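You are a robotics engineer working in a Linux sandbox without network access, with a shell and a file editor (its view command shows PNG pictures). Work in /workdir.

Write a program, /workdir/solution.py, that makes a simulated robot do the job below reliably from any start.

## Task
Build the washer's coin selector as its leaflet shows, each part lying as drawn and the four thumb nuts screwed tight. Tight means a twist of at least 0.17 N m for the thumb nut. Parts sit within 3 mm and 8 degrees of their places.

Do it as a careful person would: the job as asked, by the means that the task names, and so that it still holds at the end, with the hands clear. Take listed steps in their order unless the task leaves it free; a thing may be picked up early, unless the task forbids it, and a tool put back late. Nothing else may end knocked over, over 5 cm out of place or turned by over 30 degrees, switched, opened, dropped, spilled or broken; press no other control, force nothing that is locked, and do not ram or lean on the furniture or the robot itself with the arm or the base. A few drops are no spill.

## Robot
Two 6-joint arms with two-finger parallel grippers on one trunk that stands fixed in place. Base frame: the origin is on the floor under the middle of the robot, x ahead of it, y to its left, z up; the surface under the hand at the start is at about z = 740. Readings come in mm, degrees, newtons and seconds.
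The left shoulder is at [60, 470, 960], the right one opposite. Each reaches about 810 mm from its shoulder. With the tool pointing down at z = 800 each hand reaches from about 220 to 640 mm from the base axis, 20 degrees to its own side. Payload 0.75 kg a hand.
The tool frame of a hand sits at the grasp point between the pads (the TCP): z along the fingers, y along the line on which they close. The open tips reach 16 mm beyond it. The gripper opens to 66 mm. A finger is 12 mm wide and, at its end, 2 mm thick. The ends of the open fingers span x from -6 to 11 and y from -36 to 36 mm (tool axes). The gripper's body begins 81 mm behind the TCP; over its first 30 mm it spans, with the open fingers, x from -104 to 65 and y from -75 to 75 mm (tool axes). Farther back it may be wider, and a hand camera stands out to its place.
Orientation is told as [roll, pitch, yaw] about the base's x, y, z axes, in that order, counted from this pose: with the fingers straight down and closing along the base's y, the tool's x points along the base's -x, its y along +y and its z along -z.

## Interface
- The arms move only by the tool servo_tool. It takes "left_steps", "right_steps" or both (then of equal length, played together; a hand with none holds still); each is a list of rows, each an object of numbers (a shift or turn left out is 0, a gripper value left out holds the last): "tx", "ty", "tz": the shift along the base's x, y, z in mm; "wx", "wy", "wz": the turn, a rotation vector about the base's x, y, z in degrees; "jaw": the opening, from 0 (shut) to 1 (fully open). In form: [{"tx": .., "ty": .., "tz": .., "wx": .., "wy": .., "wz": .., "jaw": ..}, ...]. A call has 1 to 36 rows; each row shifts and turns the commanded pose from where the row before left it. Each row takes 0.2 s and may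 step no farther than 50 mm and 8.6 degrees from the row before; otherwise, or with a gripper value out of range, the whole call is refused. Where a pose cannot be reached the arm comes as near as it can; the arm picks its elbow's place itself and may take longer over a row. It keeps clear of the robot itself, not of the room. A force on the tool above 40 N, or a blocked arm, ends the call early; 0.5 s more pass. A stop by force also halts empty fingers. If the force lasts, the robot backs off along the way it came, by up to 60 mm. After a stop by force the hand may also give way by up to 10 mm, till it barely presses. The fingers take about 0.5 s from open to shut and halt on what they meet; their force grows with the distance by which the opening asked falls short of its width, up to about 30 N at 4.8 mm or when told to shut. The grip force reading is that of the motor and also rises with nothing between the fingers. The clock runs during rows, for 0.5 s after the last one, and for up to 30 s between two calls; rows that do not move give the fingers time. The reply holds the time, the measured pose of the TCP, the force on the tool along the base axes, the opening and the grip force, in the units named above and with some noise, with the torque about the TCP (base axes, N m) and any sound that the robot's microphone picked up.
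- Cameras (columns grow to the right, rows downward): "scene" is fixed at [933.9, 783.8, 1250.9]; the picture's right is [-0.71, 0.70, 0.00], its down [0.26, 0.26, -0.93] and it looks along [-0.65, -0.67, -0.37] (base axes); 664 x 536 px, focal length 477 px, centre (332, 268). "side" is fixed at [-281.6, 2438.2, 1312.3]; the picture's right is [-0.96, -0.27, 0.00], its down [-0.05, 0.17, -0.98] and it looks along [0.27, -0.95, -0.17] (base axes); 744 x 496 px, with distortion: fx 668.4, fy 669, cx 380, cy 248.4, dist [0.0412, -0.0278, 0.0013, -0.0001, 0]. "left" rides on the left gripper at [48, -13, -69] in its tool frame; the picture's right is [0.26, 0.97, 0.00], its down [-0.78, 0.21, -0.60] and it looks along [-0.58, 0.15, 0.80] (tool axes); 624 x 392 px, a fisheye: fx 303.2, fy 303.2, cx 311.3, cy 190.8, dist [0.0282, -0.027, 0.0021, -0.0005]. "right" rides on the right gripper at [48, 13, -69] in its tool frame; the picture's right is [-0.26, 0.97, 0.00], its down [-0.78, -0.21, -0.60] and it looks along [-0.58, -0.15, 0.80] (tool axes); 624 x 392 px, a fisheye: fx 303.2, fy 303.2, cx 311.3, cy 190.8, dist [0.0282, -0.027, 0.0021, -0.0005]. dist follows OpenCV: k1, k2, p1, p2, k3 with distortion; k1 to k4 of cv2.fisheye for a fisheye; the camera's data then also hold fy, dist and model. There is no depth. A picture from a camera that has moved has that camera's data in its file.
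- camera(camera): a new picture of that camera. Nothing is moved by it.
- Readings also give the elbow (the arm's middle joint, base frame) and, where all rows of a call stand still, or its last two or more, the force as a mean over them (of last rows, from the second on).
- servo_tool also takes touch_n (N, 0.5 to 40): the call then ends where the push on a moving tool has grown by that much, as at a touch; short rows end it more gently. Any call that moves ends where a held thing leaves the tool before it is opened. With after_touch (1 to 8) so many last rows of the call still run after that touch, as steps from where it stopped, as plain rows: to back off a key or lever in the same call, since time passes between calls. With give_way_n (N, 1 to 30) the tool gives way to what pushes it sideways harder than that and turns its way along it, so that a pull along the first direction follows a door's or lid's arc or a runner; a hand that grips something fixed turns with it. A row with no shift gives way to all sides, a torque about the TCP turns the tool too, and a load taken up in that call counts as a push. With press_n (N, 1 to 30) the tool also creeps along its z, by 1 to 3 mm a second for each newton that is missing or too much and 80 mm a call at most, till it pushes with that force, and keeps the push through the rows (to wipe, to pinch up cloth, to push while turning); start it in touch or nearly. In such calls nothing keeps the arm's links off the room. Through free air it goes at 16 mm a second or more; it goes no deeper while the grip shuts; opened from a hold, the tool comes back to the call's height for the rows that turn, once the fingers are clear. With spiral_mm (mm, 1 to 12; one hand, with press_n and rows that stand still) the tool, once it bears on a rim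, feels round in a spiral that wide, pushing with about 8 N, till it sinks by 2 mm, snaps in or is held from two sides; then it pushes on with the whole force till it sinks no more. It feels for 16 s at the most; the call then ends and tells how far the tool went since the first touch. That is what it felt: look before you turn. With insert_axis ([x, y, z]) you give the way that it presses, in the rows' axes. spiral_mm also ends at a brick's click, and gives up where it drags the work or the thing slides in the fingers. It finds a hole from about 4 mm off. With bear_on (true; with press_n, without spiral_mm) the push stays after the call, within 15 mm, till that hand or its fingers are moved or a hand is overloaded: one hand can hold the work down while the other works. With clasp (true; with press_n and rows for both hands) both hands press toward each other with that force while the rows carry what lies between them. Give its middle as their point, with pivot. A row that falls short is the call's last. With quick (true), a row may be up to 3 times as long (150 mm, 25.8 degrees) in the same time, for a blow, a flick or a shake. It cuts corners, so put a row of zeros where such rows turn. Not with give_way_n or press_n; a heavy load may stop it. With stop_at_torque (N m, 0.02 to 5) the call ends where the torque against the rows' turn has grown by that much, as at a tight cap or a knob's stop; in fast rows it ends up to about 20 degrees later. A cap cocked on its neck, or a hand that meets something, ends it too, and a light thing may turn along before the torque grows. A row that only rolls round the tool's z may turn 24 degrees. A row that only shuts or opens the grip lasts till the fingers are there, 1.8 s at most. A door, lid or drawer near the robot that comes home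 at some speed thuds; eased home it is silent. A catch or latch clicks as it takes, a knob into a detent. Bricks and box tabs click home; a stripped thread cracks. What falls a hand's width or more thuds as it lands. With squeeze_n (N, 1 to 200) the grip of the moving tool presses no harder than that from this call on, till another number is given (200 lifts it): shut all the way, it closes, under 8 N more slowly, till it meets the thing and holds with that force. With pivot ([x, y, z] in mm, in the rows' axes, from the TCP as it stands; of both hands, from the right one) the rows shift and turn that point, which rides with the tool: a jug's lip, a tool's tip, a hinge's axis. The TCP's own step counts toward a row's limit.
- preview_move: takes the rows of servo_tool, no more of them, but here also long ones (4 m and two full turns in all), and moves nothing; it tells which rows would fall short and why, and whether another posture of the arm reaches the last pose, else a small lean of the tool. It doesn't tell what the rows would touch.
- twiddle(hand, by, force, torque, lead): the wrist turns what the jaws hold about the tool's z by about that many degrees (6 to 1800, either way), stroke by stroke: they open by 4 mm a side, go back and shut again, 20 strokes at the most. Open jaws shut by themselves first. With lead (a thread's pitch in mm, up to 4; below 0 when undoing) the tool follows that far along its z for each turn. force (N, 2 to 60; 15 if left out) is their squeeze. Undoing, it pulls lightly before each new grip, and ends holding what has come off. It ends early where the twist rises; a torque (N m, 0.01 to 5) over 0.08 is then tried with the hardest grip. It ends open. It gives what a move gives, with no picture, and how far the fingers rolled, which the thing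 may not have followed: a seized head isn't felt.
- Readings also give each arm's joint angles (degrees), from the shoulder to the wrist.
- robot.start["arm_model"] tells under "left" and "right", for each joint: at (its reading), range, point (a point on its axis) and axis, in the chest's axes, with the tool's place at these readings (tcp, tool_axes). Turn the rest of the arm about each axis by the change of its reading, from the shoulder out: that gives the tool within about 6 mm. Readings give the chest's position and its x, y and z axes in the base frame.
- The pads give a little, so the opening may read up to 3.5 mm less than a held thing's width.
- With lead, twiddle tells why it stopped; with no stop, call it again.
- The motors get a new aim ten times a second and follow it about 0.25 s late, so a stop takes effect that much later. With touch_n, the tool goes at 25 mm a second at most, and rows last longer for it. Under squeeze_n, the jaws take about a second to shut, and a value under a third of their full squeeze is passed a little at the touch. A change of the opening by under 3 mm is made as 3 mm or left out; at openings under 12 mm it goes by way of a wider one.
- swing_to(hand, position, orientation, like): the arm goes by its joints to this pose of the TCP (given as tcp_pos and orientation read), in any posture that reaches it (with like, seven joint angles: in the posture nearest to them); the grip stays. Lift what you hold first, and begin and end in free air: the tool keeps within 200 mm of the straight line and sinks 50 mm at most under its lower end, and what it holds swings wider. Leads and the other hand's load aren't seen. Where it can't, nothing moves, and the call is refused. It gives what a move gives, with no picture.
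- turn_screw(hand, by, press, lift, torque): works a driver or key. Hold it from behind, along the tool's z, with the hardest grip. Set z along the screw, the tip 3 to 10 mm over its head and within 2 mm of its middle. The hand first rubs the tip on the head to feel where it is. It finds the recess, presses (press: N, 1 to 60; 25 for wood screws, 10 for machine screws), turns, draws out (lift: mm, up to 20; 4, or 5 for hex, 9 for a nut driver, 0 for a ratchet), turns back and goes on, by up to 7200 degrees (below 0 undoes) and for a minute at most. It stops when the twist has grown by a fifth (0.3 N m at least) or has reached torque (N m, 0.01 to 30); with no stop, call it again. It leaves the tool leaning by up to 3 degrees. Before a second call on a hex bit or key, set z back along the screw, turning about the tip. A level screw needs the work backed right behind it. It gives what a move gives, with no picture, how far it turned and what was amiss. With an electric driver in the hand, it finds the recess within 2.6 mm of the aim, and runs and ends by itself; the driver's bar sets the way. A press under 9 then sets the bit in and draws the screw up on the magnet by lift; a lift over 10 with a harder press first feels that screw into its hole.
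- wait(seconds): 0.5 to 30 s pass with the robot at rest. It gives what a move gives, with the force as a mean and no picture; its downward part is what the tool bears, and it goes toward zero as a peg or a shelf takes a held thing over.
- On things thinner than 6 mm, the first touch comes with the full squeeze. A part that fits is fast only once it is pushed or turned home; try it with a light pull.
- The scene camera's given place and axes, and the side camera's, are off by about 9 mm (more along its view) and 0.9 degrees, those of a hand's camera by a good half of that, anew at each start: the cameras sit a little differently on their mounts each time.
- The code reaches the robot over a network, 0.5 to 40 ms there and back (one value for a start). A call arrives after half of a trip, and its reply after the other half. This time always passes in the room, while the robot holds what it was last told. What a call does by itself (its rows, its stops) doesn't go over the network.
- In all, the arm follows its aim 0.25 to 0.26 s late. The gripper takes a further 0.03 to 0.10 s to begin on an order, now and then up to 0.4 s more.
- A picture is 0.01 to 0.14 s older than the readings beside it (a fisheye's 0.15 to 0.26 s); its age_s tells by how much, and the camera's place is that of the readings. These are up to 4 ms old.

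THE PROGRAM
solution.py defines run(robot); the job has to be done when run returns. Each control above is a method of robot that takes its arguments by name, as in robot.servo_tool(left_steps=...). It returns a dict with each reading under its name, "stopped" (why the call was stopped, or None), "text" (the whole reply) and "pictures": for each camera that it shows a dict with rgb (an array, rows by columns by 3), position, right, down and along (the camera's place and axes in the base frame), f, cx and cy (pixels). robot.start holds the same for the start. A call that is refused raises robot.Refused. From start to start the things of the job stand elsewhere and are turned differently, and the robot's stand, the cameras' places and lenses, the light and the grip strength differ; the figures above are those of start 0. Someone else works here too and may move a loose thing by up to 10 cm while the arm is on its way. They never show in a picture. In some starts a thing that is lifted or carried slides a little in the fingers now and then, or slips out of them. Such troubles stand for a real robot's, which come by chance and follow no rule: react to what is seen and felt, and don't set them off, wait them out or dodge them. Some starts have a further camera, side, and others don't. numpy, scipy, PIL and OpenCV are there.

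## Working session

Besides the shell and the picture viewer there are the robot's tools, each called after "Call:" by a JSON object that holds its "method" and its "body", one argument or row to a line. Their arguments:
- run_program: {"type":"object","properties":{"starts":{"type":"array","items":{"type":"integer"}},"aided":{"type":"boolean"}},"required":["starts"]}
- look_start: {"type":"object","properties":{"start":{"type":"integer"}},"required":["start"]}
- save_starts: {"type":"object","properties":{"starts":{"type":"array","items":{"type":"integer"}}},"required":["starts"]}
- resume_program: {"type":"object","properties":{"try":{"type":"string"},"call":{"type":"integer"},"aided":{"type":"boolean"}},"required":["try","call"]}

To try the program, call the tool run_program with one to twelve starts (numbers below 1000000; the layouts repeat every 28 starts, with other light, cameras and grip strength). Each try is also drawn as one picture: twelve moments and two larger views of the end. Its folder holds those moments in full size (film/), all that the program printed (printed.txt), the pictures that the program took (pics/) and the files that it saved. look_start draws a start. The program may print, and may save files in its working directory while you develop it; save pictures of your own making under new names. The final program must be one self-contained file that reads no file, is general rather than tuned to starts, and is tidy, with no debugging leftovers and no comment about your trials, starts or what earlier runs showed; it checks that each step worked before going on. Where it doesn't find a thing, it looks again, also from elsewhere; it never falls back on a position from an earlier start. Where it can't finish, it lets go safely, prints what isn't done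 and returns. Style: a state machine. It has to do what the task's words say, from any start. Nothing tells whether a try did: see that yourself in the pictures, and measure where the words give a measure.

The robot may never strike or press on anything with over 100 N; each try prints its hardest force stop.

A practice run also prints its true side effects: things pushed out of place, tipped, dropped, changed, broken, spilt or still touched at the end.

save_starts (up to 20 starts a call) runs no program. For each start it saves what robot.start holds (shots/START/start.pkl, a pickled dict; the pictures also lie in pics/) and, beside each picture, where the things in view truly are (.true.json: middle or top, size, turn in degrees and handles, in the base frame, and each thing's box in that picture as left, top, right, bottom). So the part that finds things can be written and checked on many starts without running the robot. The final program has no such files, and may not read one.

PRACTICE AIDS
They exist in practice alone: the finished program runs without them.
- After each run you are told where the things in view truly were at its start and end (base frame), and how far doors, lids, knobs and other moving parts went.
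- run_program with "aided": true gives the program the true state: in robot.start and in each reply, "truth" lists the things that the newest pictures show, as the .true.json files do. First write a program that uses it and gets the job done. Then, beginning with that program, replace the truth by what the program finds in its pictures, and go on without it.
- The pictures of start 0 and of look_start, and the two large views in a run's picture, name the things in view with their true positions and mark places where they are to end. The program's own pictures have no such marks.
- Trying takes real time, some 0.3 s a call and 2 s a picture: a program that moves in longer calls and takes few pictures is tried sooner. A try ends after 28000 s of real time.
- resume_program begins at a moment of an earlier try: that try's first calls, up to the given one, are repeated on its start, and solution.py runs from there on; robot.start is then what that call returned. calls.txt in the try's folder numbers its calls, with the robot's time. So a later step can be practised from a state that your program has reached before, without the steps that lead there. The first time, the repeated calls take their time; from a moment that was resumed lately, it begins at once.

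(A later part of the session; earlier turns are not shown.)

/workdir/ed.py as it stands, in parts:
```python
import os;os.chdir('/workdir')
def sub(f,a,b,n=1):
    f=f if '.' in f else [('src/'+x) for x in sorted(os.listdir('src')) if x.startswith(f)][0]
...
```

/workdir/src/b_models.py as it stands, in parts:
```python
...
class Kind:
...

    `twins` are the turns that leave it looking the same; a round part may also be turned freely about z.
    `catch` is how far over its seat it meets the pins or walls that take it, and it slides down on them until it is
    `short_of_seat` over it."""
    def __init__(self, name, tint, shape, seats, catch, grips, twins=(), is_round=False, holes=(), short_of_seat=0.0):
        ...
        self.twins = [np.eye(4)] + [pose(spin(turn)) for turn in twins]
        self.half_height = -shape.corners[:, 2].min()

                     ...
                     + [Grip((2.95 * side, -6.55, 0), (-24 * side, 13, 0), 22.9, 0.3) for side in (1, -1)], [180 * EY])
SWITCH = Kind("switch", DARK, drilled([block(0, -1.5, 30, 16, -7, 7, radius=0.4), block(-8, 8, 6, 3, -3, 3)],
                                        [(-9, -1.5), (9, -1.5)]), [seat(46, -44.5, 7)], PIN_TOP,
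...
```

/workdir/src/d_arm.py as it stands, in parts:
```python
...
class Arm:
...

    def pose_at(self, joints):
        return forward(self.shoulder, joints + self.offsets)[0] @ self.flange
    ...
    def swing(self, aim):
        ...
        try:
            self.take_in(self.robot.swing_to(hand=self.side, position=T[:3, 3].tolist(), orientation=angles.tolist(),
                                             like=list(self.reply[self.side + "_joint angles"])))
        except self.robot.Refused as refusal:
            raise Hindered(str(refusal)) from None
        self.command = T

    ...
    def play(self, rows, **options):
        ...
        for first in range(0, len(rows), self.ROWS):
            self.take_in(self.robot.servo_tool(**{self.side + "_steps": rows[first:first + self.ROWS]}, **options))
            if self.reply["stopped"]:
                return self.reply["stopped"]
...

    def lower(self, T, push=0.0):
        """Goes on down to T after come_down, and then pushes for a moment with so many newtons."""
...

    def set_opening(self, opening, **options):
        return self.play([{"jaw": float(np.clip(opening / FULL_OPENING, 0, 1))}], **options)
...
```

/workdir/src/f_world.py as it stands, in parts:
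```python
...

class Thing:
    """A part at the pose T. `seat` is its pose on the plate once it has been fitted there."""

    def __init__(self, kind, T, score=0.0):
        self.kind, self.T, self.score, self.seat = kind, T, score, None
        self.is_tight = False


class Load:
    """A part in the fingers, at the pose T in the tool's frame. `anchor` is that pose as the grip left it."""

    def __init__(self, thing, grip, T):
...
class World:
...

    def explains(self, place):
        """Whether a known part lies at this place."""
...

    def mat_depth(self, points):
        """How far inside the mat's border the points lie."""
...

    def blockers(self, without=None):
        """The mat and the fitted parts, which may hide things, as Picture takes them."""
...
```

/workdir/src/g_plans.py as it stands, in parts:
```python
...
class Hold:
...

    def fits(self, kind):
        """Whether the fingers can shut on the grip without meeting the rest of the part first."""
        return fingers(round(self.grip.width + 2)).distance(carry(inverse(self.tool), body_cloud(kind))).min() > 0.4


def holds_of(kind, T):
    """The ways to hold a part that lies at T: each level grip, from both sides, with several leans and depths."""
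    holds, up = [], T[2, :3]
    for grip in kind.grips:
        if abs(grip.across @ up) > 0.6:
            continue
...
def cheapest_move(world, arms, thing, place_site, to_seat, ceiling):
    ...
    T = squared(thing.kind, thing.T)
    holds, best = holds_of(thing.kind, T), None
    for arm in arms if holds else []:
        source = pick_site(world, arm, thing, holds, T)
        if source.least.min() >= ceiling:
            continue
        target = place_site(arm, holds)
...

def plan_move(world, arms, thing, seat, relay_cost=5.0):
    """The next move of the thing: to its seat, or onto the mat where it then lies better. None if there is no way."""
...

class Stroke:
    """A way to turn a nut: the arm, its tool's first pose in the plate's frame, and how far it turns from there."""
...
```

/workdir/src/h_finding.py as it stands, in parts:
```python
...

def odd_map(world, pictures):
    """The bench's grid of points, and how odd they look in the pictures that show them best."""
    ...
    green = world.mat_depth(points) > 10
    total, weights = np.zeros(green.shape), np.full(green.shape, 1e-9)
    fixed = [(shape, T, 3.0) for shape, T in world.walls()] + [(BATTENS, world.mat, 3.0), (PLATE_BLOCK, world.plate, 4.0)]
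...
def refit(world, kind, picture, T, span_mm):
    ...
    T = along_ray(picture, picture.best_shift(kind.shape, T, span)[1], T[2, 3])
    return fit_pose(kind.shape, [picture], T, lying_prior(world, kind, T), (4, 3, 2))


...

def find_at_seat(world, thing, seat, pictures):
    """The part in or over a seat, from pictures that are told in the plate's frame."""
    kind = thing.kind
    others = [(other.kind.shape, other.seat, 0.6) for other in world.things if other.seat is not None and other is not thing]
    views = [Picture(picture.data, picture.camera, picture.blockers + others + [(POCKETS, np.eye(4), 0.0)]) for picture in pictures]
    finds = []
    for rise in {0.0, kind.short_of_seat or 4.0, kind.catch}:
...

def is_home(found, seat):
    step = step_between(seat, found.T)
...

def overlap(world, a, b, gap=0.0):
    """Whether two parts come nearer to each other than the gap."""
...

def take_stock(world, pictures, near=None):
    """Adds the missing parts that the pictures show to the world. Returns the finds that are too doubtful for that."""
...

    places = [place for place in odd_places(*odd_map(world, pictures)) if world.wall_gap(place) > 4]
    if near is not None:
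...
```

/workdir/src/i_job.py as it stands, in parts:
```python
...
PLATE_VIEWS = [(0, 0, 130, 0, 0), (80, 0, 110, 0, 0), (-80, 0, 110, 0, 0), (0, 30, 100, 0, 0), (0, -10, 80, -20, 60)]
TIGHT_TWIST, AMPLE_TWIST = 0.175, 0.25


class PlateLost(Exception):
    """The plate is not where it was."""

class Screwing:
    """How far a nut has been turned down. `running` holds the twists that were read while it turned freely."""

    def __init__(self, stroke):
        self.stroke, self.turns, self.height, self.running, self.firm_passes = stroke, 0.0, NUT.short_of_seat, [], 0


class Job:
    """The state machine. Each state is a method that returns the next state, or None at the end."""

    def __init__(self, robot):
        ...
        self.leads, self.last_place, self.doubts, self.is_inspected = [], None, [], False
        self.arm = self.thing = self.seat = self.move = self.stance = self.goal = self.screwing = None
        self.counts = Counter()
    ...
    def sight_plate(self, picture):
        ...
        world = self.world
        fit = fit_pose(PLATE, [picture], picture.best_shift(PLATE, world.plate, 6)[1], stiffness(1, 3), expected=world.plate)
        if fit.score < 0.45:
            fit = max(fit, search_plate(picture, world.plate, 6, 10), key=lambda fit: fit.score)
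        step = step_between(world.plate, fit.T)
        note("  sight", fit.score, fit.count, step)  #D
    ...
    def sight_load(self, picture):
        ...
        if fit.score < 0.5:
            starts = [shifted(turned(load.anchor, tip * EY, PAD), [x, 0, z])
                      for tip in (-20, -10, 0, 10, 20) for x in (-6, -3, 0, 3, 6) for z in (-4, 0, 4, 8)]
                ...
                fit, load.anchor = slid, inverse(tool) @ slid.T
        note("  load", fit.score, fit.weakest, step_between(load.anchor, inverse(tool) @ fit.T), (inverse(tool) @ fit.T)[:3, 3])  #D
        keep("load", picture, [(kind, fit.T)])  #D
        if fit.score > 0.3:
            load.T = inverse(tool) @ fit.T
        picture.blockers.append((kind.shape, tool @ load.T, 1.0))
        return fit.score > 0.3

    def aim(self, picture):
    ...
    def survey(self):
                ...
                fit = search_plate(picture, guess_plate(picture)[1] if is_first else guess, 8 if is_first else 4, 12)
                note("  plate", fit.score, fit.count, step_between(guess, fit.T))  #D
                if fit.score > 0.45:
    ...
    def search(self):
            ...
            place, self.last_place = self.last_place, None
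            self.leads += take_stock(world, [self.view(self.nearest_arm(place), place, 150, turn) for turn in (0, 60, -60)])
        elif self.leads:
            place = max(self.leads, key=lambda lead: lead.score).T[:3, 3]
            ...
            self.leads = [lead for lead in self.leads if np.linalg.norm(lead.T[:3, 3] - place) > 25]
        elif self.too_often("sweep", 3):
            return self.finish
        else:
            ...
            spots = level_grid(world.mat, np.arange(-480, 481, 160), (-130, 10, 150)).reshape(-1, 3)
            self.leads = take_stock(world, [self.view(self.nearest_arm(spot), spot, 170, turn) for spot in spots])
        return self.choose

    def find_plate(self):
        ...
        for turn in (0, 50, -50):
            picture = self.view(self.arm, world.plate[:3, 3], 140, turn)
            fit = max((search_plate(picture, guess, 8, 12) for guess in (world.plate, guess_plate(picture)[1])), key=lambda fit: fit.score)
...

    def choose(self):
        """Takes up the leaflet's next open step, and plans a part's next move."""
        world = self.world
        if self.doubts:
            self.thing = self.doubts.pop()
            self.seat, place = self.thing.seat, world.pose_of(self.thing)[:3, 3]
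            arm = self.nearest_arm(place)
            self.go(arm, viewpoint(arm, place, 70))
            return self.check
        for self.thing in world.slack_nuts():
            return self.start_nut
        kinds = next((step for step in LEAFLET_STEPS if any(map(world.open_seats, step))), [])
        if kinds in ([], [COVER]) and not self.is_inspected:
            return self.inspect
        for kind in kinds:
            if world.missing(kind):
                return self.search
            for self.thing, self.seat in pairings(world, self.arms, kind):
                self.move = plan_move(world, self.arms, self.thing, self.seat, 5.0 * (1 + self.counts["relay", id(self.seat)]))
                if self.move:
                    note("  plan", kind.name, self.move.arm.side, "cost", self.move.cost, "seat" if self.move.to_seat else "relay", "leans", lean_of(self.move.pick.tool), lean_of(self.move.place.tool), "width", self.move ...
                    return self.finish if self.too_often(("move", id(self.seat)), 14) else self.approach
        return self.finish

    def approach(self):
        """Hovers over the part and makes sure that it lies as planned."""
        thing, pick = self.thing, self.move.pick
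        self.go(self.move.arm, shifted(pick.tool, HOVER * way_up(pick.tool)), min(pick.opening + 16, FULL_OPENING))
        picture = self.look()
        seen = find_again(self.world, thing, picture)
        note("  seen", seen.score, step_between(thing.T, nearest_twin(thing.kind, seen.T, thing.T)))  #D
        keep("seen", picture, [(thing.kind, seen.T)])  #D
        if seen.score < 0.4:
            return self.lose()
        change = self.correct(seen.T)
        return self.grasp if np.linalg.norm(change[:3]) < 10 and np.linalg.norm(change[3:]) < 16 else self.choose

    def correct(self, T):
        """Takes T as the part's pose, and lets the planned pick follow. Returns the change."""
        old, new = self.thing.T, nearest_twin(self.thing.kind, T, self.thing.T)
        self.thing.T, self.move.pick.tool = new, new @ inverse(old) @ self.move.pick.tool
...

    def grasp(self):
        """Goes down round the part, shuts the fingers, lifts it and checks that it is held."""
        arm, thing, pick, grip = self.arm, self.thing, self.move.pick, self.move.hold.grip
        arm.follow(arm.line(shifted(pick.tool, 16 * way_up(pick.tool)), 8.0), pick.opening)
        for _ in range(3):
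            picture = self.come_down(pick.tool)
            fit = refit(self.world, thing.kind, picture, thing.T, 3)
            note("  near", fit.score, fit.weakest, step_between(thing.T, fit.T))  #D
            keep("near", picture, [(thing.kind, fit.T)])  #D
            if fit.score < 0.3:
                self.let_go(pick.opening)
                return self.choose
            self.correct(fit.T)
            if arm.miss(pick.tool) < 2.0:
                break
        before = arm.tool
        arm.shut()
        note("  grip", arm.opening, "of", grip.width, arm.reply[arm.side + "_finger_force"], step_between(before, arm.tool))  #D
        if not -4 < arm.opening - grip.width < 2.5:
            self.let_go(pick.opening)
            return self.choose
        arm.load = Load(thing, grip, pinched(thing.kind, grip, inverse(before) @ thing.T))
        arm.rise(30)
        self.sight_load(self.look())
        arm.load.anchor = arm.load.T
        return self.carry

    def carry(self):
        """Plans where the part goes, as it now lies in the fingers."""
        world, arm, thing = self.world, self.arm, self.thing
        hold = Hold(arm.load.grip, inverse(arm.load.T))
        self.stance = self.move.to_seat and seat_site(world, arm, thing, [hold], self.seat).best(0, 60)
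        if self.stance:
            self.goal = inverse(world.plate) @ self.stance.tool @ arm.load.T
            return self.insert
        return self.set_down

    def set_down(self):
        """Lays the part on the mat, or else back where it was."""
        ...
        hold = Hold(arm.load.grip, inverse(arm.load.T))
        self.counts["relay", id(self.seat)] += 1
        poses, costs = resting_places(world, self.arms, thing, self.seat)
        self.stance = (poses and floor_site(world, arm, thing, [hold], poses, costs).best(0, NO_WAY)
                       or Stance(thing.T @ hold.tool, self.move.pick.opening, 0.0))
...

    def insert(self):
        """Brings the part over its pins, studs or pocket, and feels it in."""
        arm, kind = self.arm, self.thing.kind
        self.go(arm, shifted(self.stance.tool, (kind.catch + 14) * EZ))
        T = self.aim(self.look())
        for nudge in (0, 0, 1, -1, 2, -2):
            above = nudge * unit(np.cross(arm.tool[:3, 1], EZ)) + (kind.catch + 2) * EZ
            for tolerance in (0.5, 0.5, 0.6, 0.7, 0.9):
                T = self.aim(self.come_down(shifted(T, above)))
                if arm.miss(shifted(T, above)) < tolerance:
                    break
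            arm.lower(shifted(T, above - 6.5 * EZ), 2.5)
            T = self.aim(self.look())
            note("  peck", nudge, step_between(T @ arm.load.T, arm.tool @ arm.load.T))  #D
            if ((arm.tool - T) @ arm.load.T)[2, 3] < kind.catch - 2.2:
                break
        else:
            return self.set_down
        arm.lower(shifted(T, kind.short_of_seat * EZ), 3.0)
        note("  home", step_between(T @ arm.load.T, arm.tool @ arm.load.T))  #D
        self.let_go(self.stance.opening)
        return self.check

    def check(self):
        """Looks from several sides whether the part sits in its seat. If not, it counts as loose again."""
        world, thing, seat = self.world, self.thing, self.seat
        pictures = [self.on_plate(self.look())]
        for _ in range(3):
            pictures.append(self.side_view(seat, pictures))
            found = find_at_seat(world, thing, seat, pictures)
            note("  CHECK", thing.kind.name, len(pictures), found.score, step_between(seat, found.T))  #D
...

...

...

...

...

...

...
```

```bash
cd /workdir; grep -h -o "parting wedge middle [^;]*" runs/02[08]_start*/*.txt | head -0; cat > t23.py <<'E'
from dev import *
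for d in sorted(glob.glob('runs/028_start*')+glob.glob('runs/020_start*')):
    r=Run(d)
    for k in r.keeps:
        if k[1] in('seen','near') and k[7][0][0]=='wedge':
            p=r.picture(k);T=k[7][0][1];out=[]
            for a in (0,120,-120):
                S=T@turned(np.eye(4),a*EZ,np.array([0,-4.,0]))
                f=fit_pose(PARTING_WEDGE.shape,[p],S,stiffness([.6,.6,8],[10,10,1.2]),(4,3,2))
                _,px,n,sil=p.trace(PARTING_WEDGE.shape,f.T);o,c=p.nearest_edges(px,n,2)
                out.append((f.score,np.sqrt(np.sum(c*np.minimum(o**2,1))/c.sum())))
            print(d[5:],k[1],k[2],len(px),np.array(out).T.ravel())
E
python3 t23.py
```

```text
020_start13 seen 356 66 [0.81 0.6  0.64 0.5  0.62 0.66]
020_start13 near 360 66 [0.81 0.53 0.62 0.3  0.62 0.62]
020_start16 seen 235 66 [0.79 0.55 0.57 0.3  0.61 0.59]
020_start16 near 239 66 [0.76 0.58 0.65 0.57 0.68 0.58]
020_start16 near 242 66 [0.72 0.59 0.69 0.46 0.5  0.39]
020_start16 seen 255 66 [0.92 0.72 0.59 0.17 0.51 0.69]
020_start16 near 259 66 [0.94 0.72 0.55 0.17 0.46 0.61]
020_start19 seen 281 66 [0.93 0.57 0.71 0.11 0.68 0.49]
020_start19 near 285 66 [0.94 0.56 0.69 0.29 0.65 0.47]
020_start27 seen 227 66 [0.9  0.58 0.69 0.27 0.67 0.55]
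020_start27 near 231 66 [0.83 0.64 0.69 0.48 0.56 0.45]
020_start5 seen 428 66 [0.9  0.7  0.57 0.25 0.55 0.66]
020_start5 near 432 66 [0.93 0.71 0.51 0.22 0.47 0.69]
028_start10 seen 233 66 [0.89 0.58 0.69 0.22 0.64 0.46]
028_start10 near 237 66 [0.93 0.55 0.74 0.3  0.64 0.39]
028_start16 seen 254 66 [0.8  0.56 0.55 0.38 0.63 0.61]
028_start16 near 258 66 [0.74 0.57 0.66 0.59 0.78 0.5 ]
028_start16 near 261 66 [0.73 0.61 0.68 0.47 0.62 0.45]
028_start16 seen 274 66 [0.91 0.7  0.57 0.17 0.52 0.68]
028_start16 near 278 66 [0.94 0.74 0.53 0.16 0.46 0.6 ]
028_start19 seen 216 66 [0.93 0.56 0.71 0.12 0.68 0.5 ]
028_start19 near 220 66 [0.95 0.54 0.73 0.52 0.62 0.45]
028_start27 seen 249 66 [0.89 0.56 0.68 0.26 0.73 0.57]
028_start27 near 253 66 [0.82 0.66 0.68 0.58 0.55 0.54]
028_start27 near 256 66 [0.83 0.64 0.71 0.61 0.66 0.52]
028_start27 seen 268 66 [0.9  0.58 0.7  0.33 0.69 0.58]
028_start27 near 272 66 [0.92 0.54 0.72 0.26 0.64 0.47]
028_start5 seen 345 66 [0.91 0.7  0.56 0.22 0.52 0.65]
028_start5 near 349 66 [0.93 0.73 0.52 0.23 0.38 0.58]
028_start6 seen 338 66 [0.88 0.62 0.72 0.17 0.68 0.52]
028_start6 near 342 66 [0.93 0.5  0.69 0.25 0.68 0.45]
```

```bash
cd /workdir; grep -h "CHECK nut" runs/028_start*/notes.txt | cut -c1-100 | head -20; python3 - <<'E'
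from ed import *
sub('a','import os\n','import copy\nimport os\n')
# ---- models
sub('b','''    `twins` are the turns that leave it looking the same; a round part may also be turned freely about z.
''','''    `twins` are the turns that leave it looking the same; a round part may also be turned freely about z. `lookalikes`
    are the poses in which it looks nearly the same.
''')
sub('b','''        self.half_height = -shape''','''        self.lookalikes = [np.eye(4)]
        self.half_height = -shape''')
sub('b','''SWITCH = Kind(''','''PARTING_WEDGE.lookalikes = [turned(np.eye(4), turn * EZ, -4 * EY) for turn in (0, 120, -120)]
SWITCH = Kind(''')
# ---- arm
between('d','    def lower(self','    def set_opening','''    def dip(self, T):
        """Goes on down to T after come_down, just as exactly."""
        goal = self.joints_for(T)
        self.swing(goal + usual_lead(goal, self.ways) + self.trim)

    def lower(self, T, push):
        """Goes on down to T slowly after come_down, and then pushes for a moment with so many newtons."""
        goal = self.joints_for(T)
        aim = goal + (usual_lead(goal, self.ways) + self.trim) * [0, 1, 1, 1, 1, 1]
        torques = -push * np.degrees(forward(self.shoulder, goal)[1][5]) / 1000
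        pushing = aim + torques / self.NEWTON_METRES_PER_DEGREE
        self.play(self.rows_through([aim, pushing, pushing, aim], 2.5))

    def feel_for_hole(self):
        down = reading_pose(self.reply, self.side)[:3, :3] @ self.tool[:3, :3].T @ -EZ
        self.play([{}] * 3, press_n=5, spiral_mm=2.5, insert_axis=down.tolist())

''')
sub('d','''            self.take_in(self.robot.servo_tool(**{self.side + "_steps": rows[first:first + self.ROWS]}, **options))
''','''            self.call(self.robot.servo_tool, **{self.side + "_steps": rows[first:first + self.ROWS]}, **options)
''')
between('d','''        try:
            self.take_in(self.robot.swing_to''','        self.command = T','''        self.call(self.robot.swing_to, hand=self.side, position=T[:3, 3].tolist(), orientation=angles.tolist(),
                  like=list(self.reply[self.side + "_joint angles"]))
''')
sub('d','''    def pose_at(self''','''    def call(self, control, **arguments):
        try:
            self.take_in(control(**arguments))
        except self.robot.Refused as refusal:
            raise Hindered(str(refusal)) from None

    def pose_at(self''')
# ---- world
between('f','class Thing:','class Load','''class Thing:
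    """A part at the pose T. `seat` is its pose on the plate once it has been fitted there. A nut stands `height` over
    its seat until it is screwed down."""

    def __init__(self, kind, T, score=0.0, seat=None):
        self.kind, self.T, self.score, self.seat = kind, T, score, seat
        self.height, self.is_tight = kind.short_of_seat, False
        self.failed_holds = []


''')
between('f','    def explains','    def mat_depth','''    def uncovered(self):
        """The parts that are not under the cover."""
        is_open = bool(self.open_seats(COVER))
        return [thing for thing in self.things if is_open or thing.seat is None or thing.kind in (COVER, NUT)]

    def when_due(self, thing):
        """The world as it will be when this part's turn has come."""
        later, kinds = copy.copy(self), KINDS[:KINDS.index(thing.kind) + 1]
        later.things = [other for other in self.things if other is thing or other.kind not in kinds]
        later.things += [Thing(kind, None, seat=seat) for kind in kinds for seat in kind.seats]
        return later

    def explains(self, place):
        """Whether a known part lies at this place."""
        clouds = (carry(self.pose_of(thing), body_cloud(thing.kind) if thing.seat is None else cloud_of(thing.kind.shape))
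                  for thing in self.uncovered())
        return any(np.linalg.norm(cloud[:, :2] - place[:2], axis=1).min() < 10 for cloud in clouds)

''')
between('f','    def blockers',None,'''    def fitted_blockers(self, plate, without=None):
        """The fitted parts on a plate at this pose, as Picture takes things that may hide others."""
        return [(thing.kind.shape, plate @ thing.seat, 0.6) for thing in self.things
                if thing.seat is not None and thing is not without]

    def blockers(self, without=None):
        return [] if self.mat is None else [(MAT_SLAB, self.mat, 0.0)] + self.fitted_blockers(self.plate, without)
''')
# ---- plans
between('g','    def fits(self','def holds_of','''    def fits(self, kind):
        """Whether both pads bear on the grip, without the fingers meeting the rest of the part first."""
        local = carry(inverse(self.tool), body_cloud(kind))
        x, y, z = local.T
        on_pad = (z < 14.5) & (np.abs(x - PAD[0]) < 9 - z / 4)
        return (all((on_pad & (side * y > self.grip.width / 2 - 1.2)).any() for side in (1, -1))
                and fingers(round(self.grip.width + 2)).distance(local).min() > 0.4)


''')
sub('g','''    holds, best = holds_of(thing.kind, T), None
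''','''    holds, best = holds_of(thing.kind, T), None
    for hold in holds:
        hold.cost += sum(2 + 3 * (angle(failed.tool[:3, 2], hold.tool[:3, 2]) < 12)
                         for failed in thing.failed_holds if failed.grip is hold.grip)
''')
between('g','def plan_move','class Stroke','''def plan_relay(world, arms, thing, relay_cost=0.0, ceiling=120.0, seat=None):
    """The move that takes the thing to a place on the mat from which it gets to a seat most easily, or None."""
    poses, costs = resting_places(world, arms, thing, world.open_seats(thing.kind)[0] if seat is None else seat)
    return cheapest_move(world, arms, thing, lambda arm, holds: floor_site(world, arm, thing, holds, poses, costs + relay_cost),
                         False, ceiling) if poses else None


def plan_move(world, arms, thing, seat, relay_cost=5.0):
    """The next move of the thing: to its seat, or onto the mat where it then lies better. None if there is no way."""
    direct = None
    if abs(thing.T[2, 2]) > 0.993 and (thing.T[2, 2] > 0 or any(twin[2, 2] < 0 for twin in thing.kind.twins)):
        direct = cheapest_move(world, arms, thing, lambda arm, holds: seat_site(world, arm, thing, holds, seat), True, 40)
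    if direct and direct.cost < relay_cost + 2:
        return direct
    return plan_relay(world, arms, thing, relay_cost, direct.cost if direct else 120.0, seat) or direct


def gets_hemmed_in(world, arms, thing):
    """Whether a part beside the plate will be much harder to pick up when its turn has come than it is now."""
    def cost(world):
        T = squared(thing.kind, thing.T)
        move = cheapest_move(world, arms, thing, lambda arm, holds: pick_site(world, arm, thing, holds, T), False, 120.0)
        return move.cost if move else NO_WAY

    return world.plate_depth(thing.T[:3, 3]) > -130 and cost(world.when_due(thing)) > cost(world) + 8


''')
# ---- finding
between('h','def odd_map','    total, weights','''def odd_map(world, pictures, with_plate):
    """The bench's grid of points, and how odd they look in the pictures that show them best."""
    points = level_grid(shifted(world.mat, 3 * EZ), BENCH_US, BENCH_VS)
    on_plate = world.plate_depth(points) > 0
    points[on_plate, 2] = world.floor(points[on_plate]) + (7 if with_plate else 0)
    green = (world.mat_depth(points) > 10) & ~on_plate
''')
sub('h','''    return fit_pose(kind.shape, [picture], T, lying_prior(world, kind, T), (4, 3, 2))
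''','''    fits = [fit_pose(kind.shape, [picture], T @ like, lying_prior(world, kind, T), (4, 3, 2)) for like in kind.lookalikes]
    return max(fits, key=lambda fit: fit.score)
''')
sub('h','''    others = [(other.kind.shape, other.seat, 0.6) for other in world.things if other.seat is not None and other is not thing]
    views = [Picture(picture.data, picture.camera, picture.blockers + others + [(POCKETS, np.eye(4), 0.0)]) for picture in pictures]
''','''    others = world.fitted_blockers(np.eye(4), without=thing) + [(POCKETS, np.eye(4), 0.0)]
    views = [Picture(picture.data, picture.camera, picture.blockers + others) for picture in pictures]
''')
sub('h','def find_at_seat(world, thing, seat, pictures):\n    """The part in or over a seat, from pictures that are told in the plate\'s frame."""\n    kind = thing.kind','def find_at_seat(world, thing, pictures):\n    """A fitted part in or over its seat, from pictures that are told in the plate\'s frame."""\n    kind, seat = thing.kind, thing.seat')
between('h','def is_home','def overlap','''def is_home(thing, found):
    step = step_between(thing.seat, found.T)
    return (found.score > 0.3 and np.linalg.norm(step[:3]) < 6 and np.linalg.norm(step[3:5]) < 2.0
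            and -3 < step[5] < 2.3 + (0 if thing.is_tight else thing.kind.short_of_seat))


''')
sub('h','def take_stock(world, pictures, near=None):','def take_stock(world, pictures, near=None, with_plate=False):')
sub('h','odd_map(world, pictures))','odd_map(world, pictures, with_plate))')
E
```

```text
[614]   CHECK nut 2 0.82 [ 0.32  1.34 -0.15  0.52 -0.72  7.11]
[742]   CHECK nut 2 0.71 [ 1.47 -0.44 -1.82  0.11 -0.27  5.78]
[887]   CHECK nut 2 0.64 [-1.65 -0.77 -1.41 -0.14  0.03  5.72]
[982]   CHECK nut 2 0.72 [-1.9   0.16 -0.44  0.1  -0.4   0.48]
[1056]   CHECK nut 2 0.70 [ 1.73  1.75 -0.61 -0.56  0.07 -0.36]
[587]   CHECK nut 2 0.77 [ 1.96 -1.    0.41 -0.2  -0.14  6.25]
[834]   CHECK nut 2 0.82 [-1.79 -0.06 -0.14 -0.32 -0.15  7.1 ]
[1013]   CHECK nut 2 0.75 [-0.3  -1.48  0.69  0.25 -0.    6.25]
[1213]   CHECK nut 2 0.26 [ 1.68  3.13  0.25 -0.13 -0.13  5.91]
[1215]   CHECK nut 3 0.23 [ 1.85  3.9   0.03 -0.25 -0.15  5.97]
[1217]   CHECK nut 4 0.21 [ 0.99  2.72 -0.12 -0.28 -0.23  5.92]
[697]   CHECK nut 2 0.77 [ 2.11 -1.98 -1.28 -0.21  0.    6.34]
[839]   CHECK nut 2 0.60 [ 1.3  -0.98  0.68 -0.83  0.31  5.85]
[900]   CHECK nut 2 0.62 [ 2.9  -0.76 -0.93 -0.24  1.04 -1.18]
[909]   CHECK nut 2 0.61 [-0.03  1.91  0.28 -0.2   0.65 -0.62]
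[994]   CHECK nut 2 0.74 [ 0.75 -1.12 -0.13  0.43  0.    5.4 ]
[1065]   CHECK nut 2 0.64 [ 4.16 -1.07 -0.21  1.46  0.16  0.91]
[1164]   CHECK nut 2 0.62 [-4.76  2.09  0.44 -0.19 -0.35 -2.34]
[810]   CHECK nut 2 0.65 [ 0.07 -1.78  0.35  0.45  0.32  5.32]
[973]   CHECK nut 2 0.82 [ 2.03  0.6   0.41  0.38 -0.16  6.56]
```

```bash
cd /workdir; python3 - <<'E'
from ed import *
sub('h','''np.linalg.norm(step[:3]) < 6 and np.linalg.norm(step[3:5]) < 2.0
            and -3 < step[5]''','''np.linalg.norm(step[:3]) < 7 and np.linalg.norm(step[3:5]) < 2.8
            and -4 < step[5]''')
between('i','TIGHT_TWIST,','class PlateLost','''# Tries at getting a part in: by how much it is shifted from where it seems to belong, or None for feeling round.
PECKS = [0, 0, None, 1, -1, None, 2, -2]
PITCH, TIGHT_TWIST, AMPLE_TWIST = 1.0, 0.175, 0.25


''')
between('i','class Screwing','class Job','''class Screwing:
    """The work on one nut. It was last seen `offset` from its stud's known place, and `running` holds the twists that
    were read while it turned freely."""

    def __init__(self, stroke):
        self.stroke, self.offset, self.running = stroke, np.zeros(3), []
        self.early_stops = self.firm_passes = 0


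''')
sub('i','''self.stance = self.goal = self.screwing = None''','''self.stance = self.goal = self.target = self.screwing = None''')
sub('i','''        fit = fit_pose(PLATE, [picture], picture.best_shift(PLATE, world.plate, 6)[1], stiffness(1, 3), expected=world.plate)
''','''        prior = stiffness([0.3, 0.3, 0.6], [1.5, 1.5, 0.7])
        fit = fit_pose(PLATE, [picture], picture.best_shift(PLATE, world.plate, 6)[1], prior, expected=world.plate)
''')
sub('i','''            fit = max(fit, search_plate(picture, world.plate, 6, 10), key=lambda fit: fit.score)
''','''            moved = search_plate(picture, world.plate, 6, 10)
            fit = moved if moved.score > fit.score + 0.04 else fit
''')
between('i','''            starts = [shifted(turned(load.anchor''','''        note("  load"''','''            starts = [shifted(turned(load.anchor, [0, tip, skew], PAD), [x, 0, z]) for tip in range(-30, 31, 10)
                      for skew in ([0] if kind.is_round else [0, -8, 8]) for x in range(-6, 7, 3) for z in range(-4, 9, 4)]
            starts.sort(key=lambda T: -picture.best_shift(kind.shape, tool @ T, 4)[0])
            slid = max((fitted(T, 2.0) for T in starts[:8]), key=lambda fit: fit.score)
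            note("! slid?", fit.score, slid.score, step_between(load.anchor, inverse(tool) @ slid.T))  #D
            if slid.score > max(fit.score + 0.12, 0.55):
                fit, load.anchor = slid, inverse(tool) @ slid.T
''')
sub('i','''        if fit.score > 0.3:
            load.T = inverse(tool) @ fit.T
        picture.blockers.append((kind.shape, tool @ load.T, 1.0))
        return fit.score > 0.3
''','''        if fit.score > 0.4:
            load.T = inverse(tool) @ fit.T
        picture.blockers.append((kind.shape, tool @ load.T, 1.0))
        return fit.score > 0.4
''')
sub('i','''            self.leads += take_stock(world, [self.view(self.nearest_arm(place), place, 150, turn) for turn in (0, 60, -60)])
''','''            pictures = [self.view(self.nearest_arm(place), place, 150, turn) for turn in (0, 60, -60)]
            self.leads += take_stock(world, pictures, with_plate=world.plate_depth(place) > -20)
''')
sub('i','''            self.leads = take_stock(world, [self.view(self.nearest_arm(spot), spot, 170, turn) for spot in spots])
''','''            pictures = [self.view(self.nearest_arm(spot), spot, 170, turn) for spot in spots]
            self.leads = take_stock(world, pictures, with_plate=self.counts["sweep"] > 1)
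''')
between('i','''            picture = self.view(self.arm, world.plate[:3, 3], 140, turn)''','''            note("  plate"''','''            picture = self.view(self.arm, world.plate[:3, 3], 140, turn).anew()
            rough = max((search_plate(picture, guess, 8, 12) for guess in (world.plate, guess_plate(picture)[1])),
                        key=lambda fit: fit.score)
            fit = fit_pose(PLATE, [picture.anew(world.fitted_blockers(rough.T))], rough.T, stiffness(3, 10))
''')
between('i','    def choose(self)','    def approach','''    def choose(self):
        """Takes up the leaflet's next open step, and plans a part's next move."""
        world = self.world
        if self.doubts:
            self.thing = self.doubts[-1]
            place = world.pose_of(self.thing)[:3, 3]
            arm = self.nearest_arm(place)
            self.go(arm, viewpoint(arm, place, 70))
            return self.check
        for self.thing in world.slack_nuts():
            return self.start_nut
        kinds = next((step for step in LEAFLET_STEPS if any(map(world.open_seats, step))), [])
        if kinds in ([], [COVER]) and not self.is_inspected:
            return self.inspect
        for thing in [thing for thing in world.things if thing.seat is None and thing.kind not in kinds]:
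            if not self.too_often(("vetted", thing), 1) and gets_hemmed_in(world, self.arms, thing) and self.plan_aside(thing):
                return self.approach
        for kind in kinds:
            if world.missing(kind):
                return self.search
            for self.thing, self.seat in pairings(world, self.arms, kind):
                self.move = plan_move(world, self.arms, self.thing, self.seat, 5.0 * (1 + self.counts["relay", id(self.seat)]))
                if self.move:
                    note("  plan", kind.name, self.move.arm.side, "cost", self.move.cost, "seat" if self.move.to_seat else "relay", "leans", lean_of(self.move.pick.tool), lean_of(self.move.place.tool), "width", self.move.hold.grip.width, self.thing.T[:3, 3])  #D
                    return self.finish if self.too_often(("move", id(self.seat)), 14) else self.approach
        return self.make_way if kinds else self.finish

    def plan_aside(self, thing):
        """Plans to lay a part elsewhere before its turn. Returns whether there is a way."""
        self.thing, self.seat = thing, self.world.open_seats(thing.kind)[0]
        self.move = plan_relay(self.world, self.arms, thing)
        note("! aside", thing.kind.name, thing.T[:3, 3], self.move and self.move.cost)  #D
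        return self.move is not None

    def make_way(self):
        """There is no way to take the part: looks at it anew, and if that does not help, takes a neighbour away."""
        world, thing = self.world, self.thing
        note("! no plan", thing.kind.name, thing.T[:3, 3], angle(thing.T[:3, 2], EZ))  #D
        if self.too_often(("no way", thing.kind), 5):
            return self.finish
        if self.counts["no way", thing.kind] % 2 == 0:
            neighbours = [other for other in world.things if other is not thing and other.seat is None]
            for other in sorted(neighbours, key=lambda other: np.linalg.norm(other.T[:3, 3] - thing.T[:3, 3])):
                if overlap(world, thing, other, 40) and self.plan_aside(other):
                    return self.approach
        self.leads.append(thing)
        world.things.remove(thing)
        return self.search

''')
between('i','    def grasp(self)','    def carry','''    def grasp(self):
        """Lines the fingers up over the part, goes down round it, shuts them, lifts it and checks that it is held."""
        arm, thing, pick, grip = self.arm, self.thing, self.move.pick, self.move.hold.grip
        kind, up = thing.kind, way_up(pick.tool)
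        tips = carry(pick.tool, fingers(round(pick.opening)).corners)[:, 2].min()
        above = (carry(thing.T, kind.shape.corners)[:, 2].max() + 3 - tips) / up[2]
        arm.follow(arm.line(shifted(pick.tool, (above + 8) * up), 8.0), pick.opening)
        for height in (above, 0, 0, 0):
            picture = self.come_down(shifted(pick.tool, height * up))
            start = picture.best_shift(kind.shape, thing.T, 8)[1]
            fit = fit_pose(kind.shape, [picture], start, stiffness([1.5, 1.5, 4], [2, 2, 1.2]), (4, 3, 2), thing.T)
            note("  near", fit.score, fit.weakest, step_between(thing.T, fit.T))  #D
            keep("near", picture, [(kind, fit.T)])  #D
            is_blocked = arm.tool[2, 3] > pick.tool[2, 3] + height + 5 and not height
            if fit.score < 0.3 or is_blocked:
                return self.give_up_hold
            self.correct(fit.T)
            if arm.miss(pick.tool) < 2.0:
                break
        before = arm.tool
        arm.shut()
        note("  grip", arm.opening, "of", grip.width, arm.reply[arm.side + "_finger_force"], step_between(before, arm.tool))  #D
        if not -4 < arm.opening - grip.width < 2.5:
            return self.give_up_hold
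        arm.load = Load(thing, grip, pinched(kind, grip, inverse(before) @ thing.T))
        arm.rise(30)
        self.sight_load(self.look())
        arm.load.anchor = arm.load.T
        return self.carry

    def give_up_hold(self):
        note("! give up hold")  #D
        self.thing.failed_holds.append(self.move.hold)
        self.arm.trim = None
        self.let_go(self.move.pick.opening)
        return self.choose

''')
sub('i','''            self.goal = inverse(world.plate) @ self.stance.tool @ arm.load.T
            return self.insert
''','''            self.goal = inverse(world.plate) @ self.stance.tool @ arm.load.T
            self.go(arm, shifted(self.stance.tool, (thing.kind.catch + 14) * EZ))
            self.target = self.aim(self.look())
            return self.insert
''')
sub('i','''        self.counts["relay", id(self.seat)] += 1
''','''        self.counts["relay", id(self.seat)] += 1
        self.counts["peck"] = 0
''')
between('i','    def insert(self)','    def inspect','''    def insert(self):
        """Lines the part up just over its pins, studs or pocket, and tries whether it goes in."""
        arm, kind = self.arm, self.thing.kind
        if self.too_often("peck", len(PECKS)):
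            self.thing.failed_holds.append(self.move.hold)
            return self.set_down
        shift, held = PECKS[self.counts["peck"] - 1], arm.load.T
        offset = (shift or 0) * unit(np.cross(arm.tool[:3, 1], EZ)) + kind.catch * EZ
        for tolerance in (0.5, 0.5, 0.6, 0.7, 0.9):
            self.target = self.aim(self.come_down(shifted(self.target, offset + 2.5 * EZ)))
            if self.has_pivoted(held):
                return self.carry
            if arm.miss(shifted(self.target, offset + 2.5 * EZ)) < tolerance:
                break
        entered = shifted(self.target, offset - 4.5 * EZ)
        feels = shift is None and kind.catch <= PIN_TOP
        for attempt in (lambda: arm.dip(entered), arm.feel_for_hole if feels else lambda: arm.lower(entered, 2.5)):
            attempt()
            way_home = (self.aim(self.look()) @ arm.load.T - arm.tool @ arm.load.T)[:3, 3]
            note("  peck" if self.counts["peck"] == 1 else "! peck", shift, -way_home, "catch", kind.catch)  #D
            if self.has_pivoted(held):
                return self.carry
            if -way_home[2] < kind.catch - 2.2:
                self.target = pose(entered[:3, :3], arm.tool[:3, 3] + way_home)
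                return self.put_home
        arm.rise(8)
        return self.insert

    def has_pivoted(self, held):
        return np.linalg.norm(step_between(held, self.arm.load.T)[:3]) > 6

    def put_home(self):
        """Slides the part down into its seat and lets go."""
        self.arm.lower(shifted(self.target, self.thing.kind.short_of_seat * EZ), 3.0)
        note("  home", step_between(self.target, self.arm.tool))  #D
        self.thing.seat, self.is_inspected, self.counts["peck"] = self.seat, False, 0
        self.doubts.append(self.thing)
        self.let_go(self.stance.opening)
        return self.check

    def check(self):
        """Looks from several sides whether a part sits in its seat. If not, it counts as loose again."""
        world, thing = self.world, self.thing
        pictures = [self.on_plate(self.look())]
        for _ in range(3):
            pictures.append(self.side_view(thing.seat, pictures))
            found = find_at_seat(world, thing, pictures)
            note("  CHECK", thing.kind.name, len(pictures), found.score, step_between(thing.seat, found.T))  #D
            [keep("check", picture, [(thing.kind, found.T)]) for picture in pictures[-2 + (len(pictures) > 2):]]  #D
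            if is_home(thing, found):
                break
        self.doubts.remove(thing)
        thing.is_tight &= is_home(thing, found)
        if is_home(thing, found):
            height = found.T[2, 3] - thing.seat[2, 3]
            thing.height = height if abs(height - thing.height) > 1.5 else thing.height
            return self.choose
        note("! not home")  #D
        thing.seat, thing.T, thing.height = None, world.plate @ found.T, thing.kind.short_of_seat
        return self.choose if found.score > 0.42 else self.lose()

''')
between('i','''        is_closed = not world''','''        self.is_inspected = True''','''        for thing in world.uncovered():
            if thing.seat is not None:
                found = find_at_seat(world, thing, pictures)
                note("  INSPECT", thing.kind.name, found.score, step_between(thing.seat, found.T))  #D
                self.doubts += [] if is_home(thing, found) else [thing]
''')
between('i','    def start_nut','    # ---- states: troubles','''    def start_nut(self):
        """Plans the strokes that turn the nut."""
        self.screwing = Screwing(plan_stroke(self.world, self.arms, self.thing))
        if not self.screwing.stroke or self.too_often(("start nut", id(self.thing.seat)), 6):
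            return self.finish
        note("! stroke", self.screwing.stroke.arm.side, self.screwing.stroke.span, lean_of(self.screwing.stroke.tool))  #D
        return self.turn_nut

    def grip_nut(self):
        """Shuts the fingers on the nut's rim. Returns the nut's middle, or None if it is not there."""
        world, nut, screwing, arm = self.world, self.thing, self.screwing, self.screwing.stroke.arm
        rise = np.clip(nut.height, 0, NUT.short_of_seat) * EZ
        middle, T = shifted(world.pose_of(nut), rise), shifted(world.plate @ screwing.stroke.tool, rise + 0.5 * EZ)
        self.go(arm, shifted(T, screwing.offset + 14 * EZ), Stroke.OPENING)
        for _ in range(4):
            picture = arm.come_down(shifted(T, screwing.offset), world.blockers(without=nut))
            expected = shifted(middle, screwing.offset)
            start = along_ray(picture, picture.best_shift(NUT.shape, expected, 6)[1], middle[2, 3])
            fit = fit_pose(NUT.shape, [picture], start, stiffness(0.5, [2, 2, 0.4]), (4, 3, 2), expected)
            note("  nut", fit.score, fit.T[:3, 3] - middle[:3, 3], "height", nut.height)  #D
            keep("nut", picture, [(NUT, fit.T)])  #D
            screwing.offset = (fit.T - middle)[:3, 3] * [1, 1, 0]
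            if fit.score < 0.25 or np.linalg.norm(screwing.offset) > 5:
                return None
            if arm.miss(shifted(T, screwing.offset)) < 1.3:
                break
        arm.shut()
        note("  nutgrip", arm.opening, arm.reply[arm.side + "_finger_force"], step_between(shifted(T, screwing.offset), arm.tool))  #D
        return middle[:3, 3] + screwing.offset if 21 < arm.opening < 27 else None

    def release_nut(self):
        if self.arm.opening < 20:
            self.arm.relax()
            self.arm.rise(20)
        self.arm.set_opening(Stroke.OPENING)

    def doubt_nut(self):
        note("! doubt nut", self.thing.height)  #D
        self.doubts.append(self.thing)
        self.release_nut()
        return self.choose

    def turn_nut(self):
        """Turns the nut down by one stroke. It is seated when it gets stiff near the end of its thread."""
        nut, screwing, middle = self.thing, self.screwing, self.grip_nut()
        arm = self.arm
        if middle is None or screwing.early_stops > 3:
            return self.doubt_nut
        nut.height -= PITCH * max(8, arm.screw(arm.tool, middle, np.arange(8, screwing.stroke.span + 1, 8), 0.12)) / 360
        is_stiff = bool(arm.reply["stopped"])
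        note("  turned", nut.height, "twist", arm.twist, "open", arm.opening, arm.reply[arm.side + "_force"])  #D
        screwing.running += [] if is_stiff or nut.height < 0.5 else [arm.twist]
        screwing.early_stops += is_stiff
        self.release_nut()
        return self.nip_up if nut.height < (2.5 if is_stiff else -0.4) else self.turn_nut

    def nip_up(self):
        """Turns the nut on in small steps and reads the twist, until that is ample or the fingers have slipped."""
        nut, screwing, middle = self.thing, self.screwing, self.grip_nut()
        arm = self.arm
        if middle is None:
            return self.doubt_nut
        start, friction, twists = arm.tool, np.median(screwing.running + [0.07]), []
        for turn in np.arange(2.5, 46, 2.5):
            arm.screw(start, middle, [turn], 1.0)
            twists.append(arm.twist - friction)
            if sum(twist > AMPLE_TWIST for twist in twists) > 1 or arm.opening < 20:
                break
        note("! nip", nut.height, "friction", friction, "max", max(twists))  #D
        note("  twists", np.array(twists), arm.opening)  #D
        self.release_nut()
        screwing.firm_passes += sum(twist > TIGHT_TWIST for twist in twists) > 1
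        if screwing.firm_passes > 1:
            nut.is_tight, nut.height, self.is_inspected = True, 0.0, False
            arm.rise(30)
            return self.choose
        if self.too_often(("nip up", id(nut.seat)), 12):
            return self.finish
        if max(twists) > 0.1:
            return self.nip_up
        nut.height = max(nut.height, 0.5)
        return self.turn_nut

''')
sub('i','''        self.thing.T, arm.load = arm.tool @ arm.load.T, None
''','''        note("! slipped")  #D
        self.thing.T, arm.load, self.counts["peck"] = arm.tool @ arm.load.T, None, 0
''')
E
grep -n "self.seat" src/i_job.py | head -30; cat dg.py
```

```text
34:        self.arm = self.thing = self.seat = self.move = self.stance = self.goal = self.target = self.screwing = None
258:            for self.thing, self.seat in pairings(world, self.arms, kind):
259:                self.move = plan_move(world, self.arms, self.thing, self.seat, 5.0 * (1 + self.counts["relay", id(self.seat)]))
262:                    return self.finish if self.too_often(("move", id(self.seat)), 14) else self.approach
267:        self.thing, self.seat = thing, self.world.open_seats(thing.kind)[0]
352:        self.stance = self.move.to_seat and seat_site(world, arm, thing, [hold], self.seat).best(0, 60)
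364:        self.counts["relay", id(self.seat)] += 1
366:        poses, costs = resting_places(world, self.arms, thing, self.seat)
413:        self.thing.seat, self.is_inspected, self.counts["peck"] = self.seat, False, 0
"""dg.py run_prefix...: compact digest"""
import sys,glob,re,os
import numpy as np
def nums(s): return [float(x) for x in re.findall(r'-?\d+\.?\d*',s)]
for d in [d for a in sys.argv[1:] for d in sorted(glob.glob('/workdir/runs/'+a+'*'))]:
    out=[];last=None
    for l in open(d+'/notes.txt'):
        m=re.match(r'\[(\d+)\] +(.*)',l)
        if not m: out.append('\n'+l.strip()[:150]);continue
        n,t=int(m[1]),m[2]
        if t.startswith('plan'):
            k=re.match(r'plan (.*) (left|right) cost (\S+) (\w+) leans (\S+) (\S+)',t);out.append(f"|{n} {k[1].replace(' ','')[:6]} {k[2][0].upper()}{'>' if k[4]=='relay' else ''}{float(k[5]):.0f}/{float(k[6]):.0f}")
        elif t.startswith('peck'): v=nums(t);out.append(f"p{v[-1]:.0f}")
        elif t.startswith(('CHECK','INSPECT')):
            v=nums(t);sc=v[-7];far=abs(v[-1]-6*('nut' in t and t[0]=='C'))>1.5 or np.hypot(v[-2],v[-3])>1.2 or np.linalg.norm(v[-6:-3])>3.5
            if t[0]=='C' or far or sc<.4: out.append(t[0]+(t.split()[1][:4] if t[0]=='I' else '')+f"{sc:.2f}"[1:]+(f"(z{v[-1]:.1f},xy{np.hypot(v[-2],v[-3]):.1f},a{np.linalg.norm(v[-6:-3]):.0f})" if far else ''))
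        elif t.startswith('slid?'): v=nums(t);out.append('SLID' if v[1]>v[0]+.12 else f's{v[0]:.1f}')
        elif t.startswith('grip'):
            v=nums(t)
            if not -4<v[0]-v[1]<2.5: out.append(f'GRIP{v[0]:.0f}/{v[1]:.0f}')
        elif t.startswith('seen') and nums(t)[0]<.5: out.append(f'seen{nums(t)[0]:.2f}')
        elif t.startswith('near') and nums(t)[0]<.45: out.append(f'near{nums(t)[0]:.2f}')
        elif t.startswith('>>') and 'torque' in t and 'tight' not in t and 0: pass
        elif t.startswith('>>'): out.append(f'[{n} {t[3:75]}]')
        elif t.startswith('!'): out.append(f'[{n}{t[:100]}]')
        elif t.startswith('== ') and t.split()[1] not in('choose','approach','grasp','carry','insert','check'): out.append(t.split()[1].upper()[:7])
        elif t.startswith(('stop','Trace')): out.append(t[:30])
    s=re.sub(r'\b(\S+)( \1(?= |$))+',lambda m:f"{m[1]}x{len(m[0].split())}",' '.join(out));print(os.path.basename(d),f'({n})',s,'\n')
```

```bash
cd /workdir; tail -qn1 runs/028_start*/printed.txt; free -m; nproc; cat /sys/fs/cgroup/memory.max; du -sh runs; df -h /workdir | tail -1; python3 - <<'E'
from ed import *
sub('i','''            if arm.miss(pick.tool) < 2.0:
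''','''            if not height and arm.miss(pick.tool) < 2.0:
''')
sub('i','''            if not self.too_often(("vetted", thing), 1) and gets_hemmed_in(world, self.arms, thing) and self.plan_aside(thing):
                return self.approach
''','''            if not self.too_often(("vetted", thing), 3):
                if gets_hemmed_in(world, self.arms, thing) and self.plan_aside(thing):
                    return self.approach
                self.counts["vetted", thing] += 3
''')
sub('i','''        kinds = next((step for''','''        if self.last_place is not None or any(world.missing(lead.kind) for lead in self.leads):
            return self.search
        kinds = next((step for''')
sub('i','''        elif self.too_often("sweep", 3):
''','''        elif not any(map(world.missing, KINDS)):
            return self.choose
        elif self.too_often("sweep", 4):
''')
between('i','''        hold = Hold(arm.load.grip, inverse(arm.load.T))
        self.stance = self.move.to_seat''','    def set_down','''        held = arm.load.T
        self.stance = self.move.to_seat and seat_site(world, arm, thing, [Hold(arm.load.grip, inverse(held))], self.seat).best(0, 60)
        if not self.stance:
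            return self.set_down
        self.goal = inverse(world.plate) @ self.stance.tool @ held
        self.go(arm, shifted(self.stance.tool, (thing.kind.catch + 14) * EZ))
        self.target = self.aim(self.look())
        return self.carry if self.has_pivoted(held) and not self.too_often("peck", len(PECKS)) else self.insert

''')
sub('dg.py',"""elif t.startswith('peck'): v=nums(t);out.append(f"p{v[-1]:.0f}")""","""elif t.startswith(('peck','! peck')): v=nums(t);out.append(f"{'P' if t[0]=='!' else 'p'}{v[-2]-v[-1]:.0f}"+('' if v[-2]-v[-1]<-2.2 else f"({np.hypot(v[-3],v[-4]):.1f})"))""")
sub('dg.py',"""elif t.startswith('slid?')""","""elif t.startswith('! slid?')""")
sub('dg.py',"""'insert','check')""","""'insert','check','put_home','start_nut','nip_up','doubt_nut','give_up_hold')""")
sub('dg.py',"""elif t.startswith('>>') and 'torque' in t and 'tight' not in t and 0: pass""","""elif t.startswith('>>') and 'torque' in t: out.append('TQ')""")
sub('t8.py','''    for k in KINDS:
        things=''','''    for th in w.things:
        if KINDS.index(th.kind)>2 and gets_hemmed_in(w,arms,th):
            m=plan_relay(w,arms,th);out.append(f"ASIDE {th.kind.name} {th.T[:2,3]} {m and round(m.cost)}")
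            if m: P=m.place.tool@inverse(m.hold.tool);th.T=settled(th.kind,P,MAT)
    for k in KINDS:
        things=''')
sub('t8.py','if len(line)>1 or not m or m.cost>4.5','if len(line)>2 or not m or m.cost>12 or float(line[0][1:line[0].index("(")])>14')
E
time python3 t8.py 2>&1 | cut -c1-600
```

```text
MB 461 calls 470 real 1365 cpu 46
MB 457 calls 1058 real 3399 cpu 87
MB 461 calls 1085 real 3940 cpu 79
MB 461 calls 1317 real 4625 cpu 82
MB 461 calls 1241 real 4338 cpu 92
MB 460 calls 1099 real 3565 cpu 83
               total        used        free      shared  buff/cache   available
Mem:            3984         292        3746          13         139        3691
Swap:              0           0           0
2
2.7G	runs
/dev/vda        252G  4.7G   77G   6% /
0 (5s): 
1 (8s): cradle r26(25,14,w36)>[ 355 -230]s12T90 r22(36,43,w36)>[325   0]s12T0 r1(10,10,w36)
2 (15s): wedge r31(32,59,w14)>[345  10]s31T0 l2(0,0,w24)
3 (4s): 
4 (10s): long ramp l16(32,30,w12)
5 (12s): 
6 (10s): ASIDE nut [642.  67.] 8
7 (18s): wedge l25(40,59,w14)>[345  10]s31T0 l2(0,0,w24)
8 (9s): long ramp l24(28,25,w12)
9 (11s): 
10 (7s): long ramp r12(28,25,w12)
11 (11s): cradle l24(35,59,w14)>[345 170]s31T0 l1(0,0,w25)
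12 (9s): long ramp l21(30,32,w12)>[345 120]s12T0 l1(10,10,w12) | wedge l26(41,42,w22.9)>[405 440]s24T0 l2(0,0,w24)
13 (4s): 
14 (10s): lever r29(25,41,w58)>[355  60]s24T180 l2(5,5,w8)
15 (11s): ASIDE nut [587.  19.] 6
16 (12s): 
17 (10s): magnet l19(45,45,w16) | switch r22(22,10,w30)>[ 445 -340]s12T90 r18(41,38,w30)>[315 -40]s12T0 r1(10,10,w16) | lever r30(0,0,w8)>[ 435 -130]s0T0 l11(36,35,w8)
18 (6s): long ramp r19(30,18,w12)>[ 395 -120]s12T0 l10(35,35,w12) | wedge l13(40,40,w22.9)
19 (4s): 
20 (4s): 
21 (5s): long ramp r35(35,35,w12)>[335 -90]s12T0 r2(20,20,w12)
22 (11s): wedge r12(40,40,w22.9) | lever r29(25,41,w58)>[ 415 -340]s24T180 r2(5,5,w8)
23 (16s): wedge r21(28,13,w22.9)>[305   0]s12T0 l2(0,0,w24)
24 (10s): ASIDE nut [580.  18.] 6
25 (7s): 
26 (10s): 
27 (3s): cat: /sys/fs/cgroup/memory.max: No such file or directory

real	2m12.874s
user	4m6.658s
sys	0m4.456s
```

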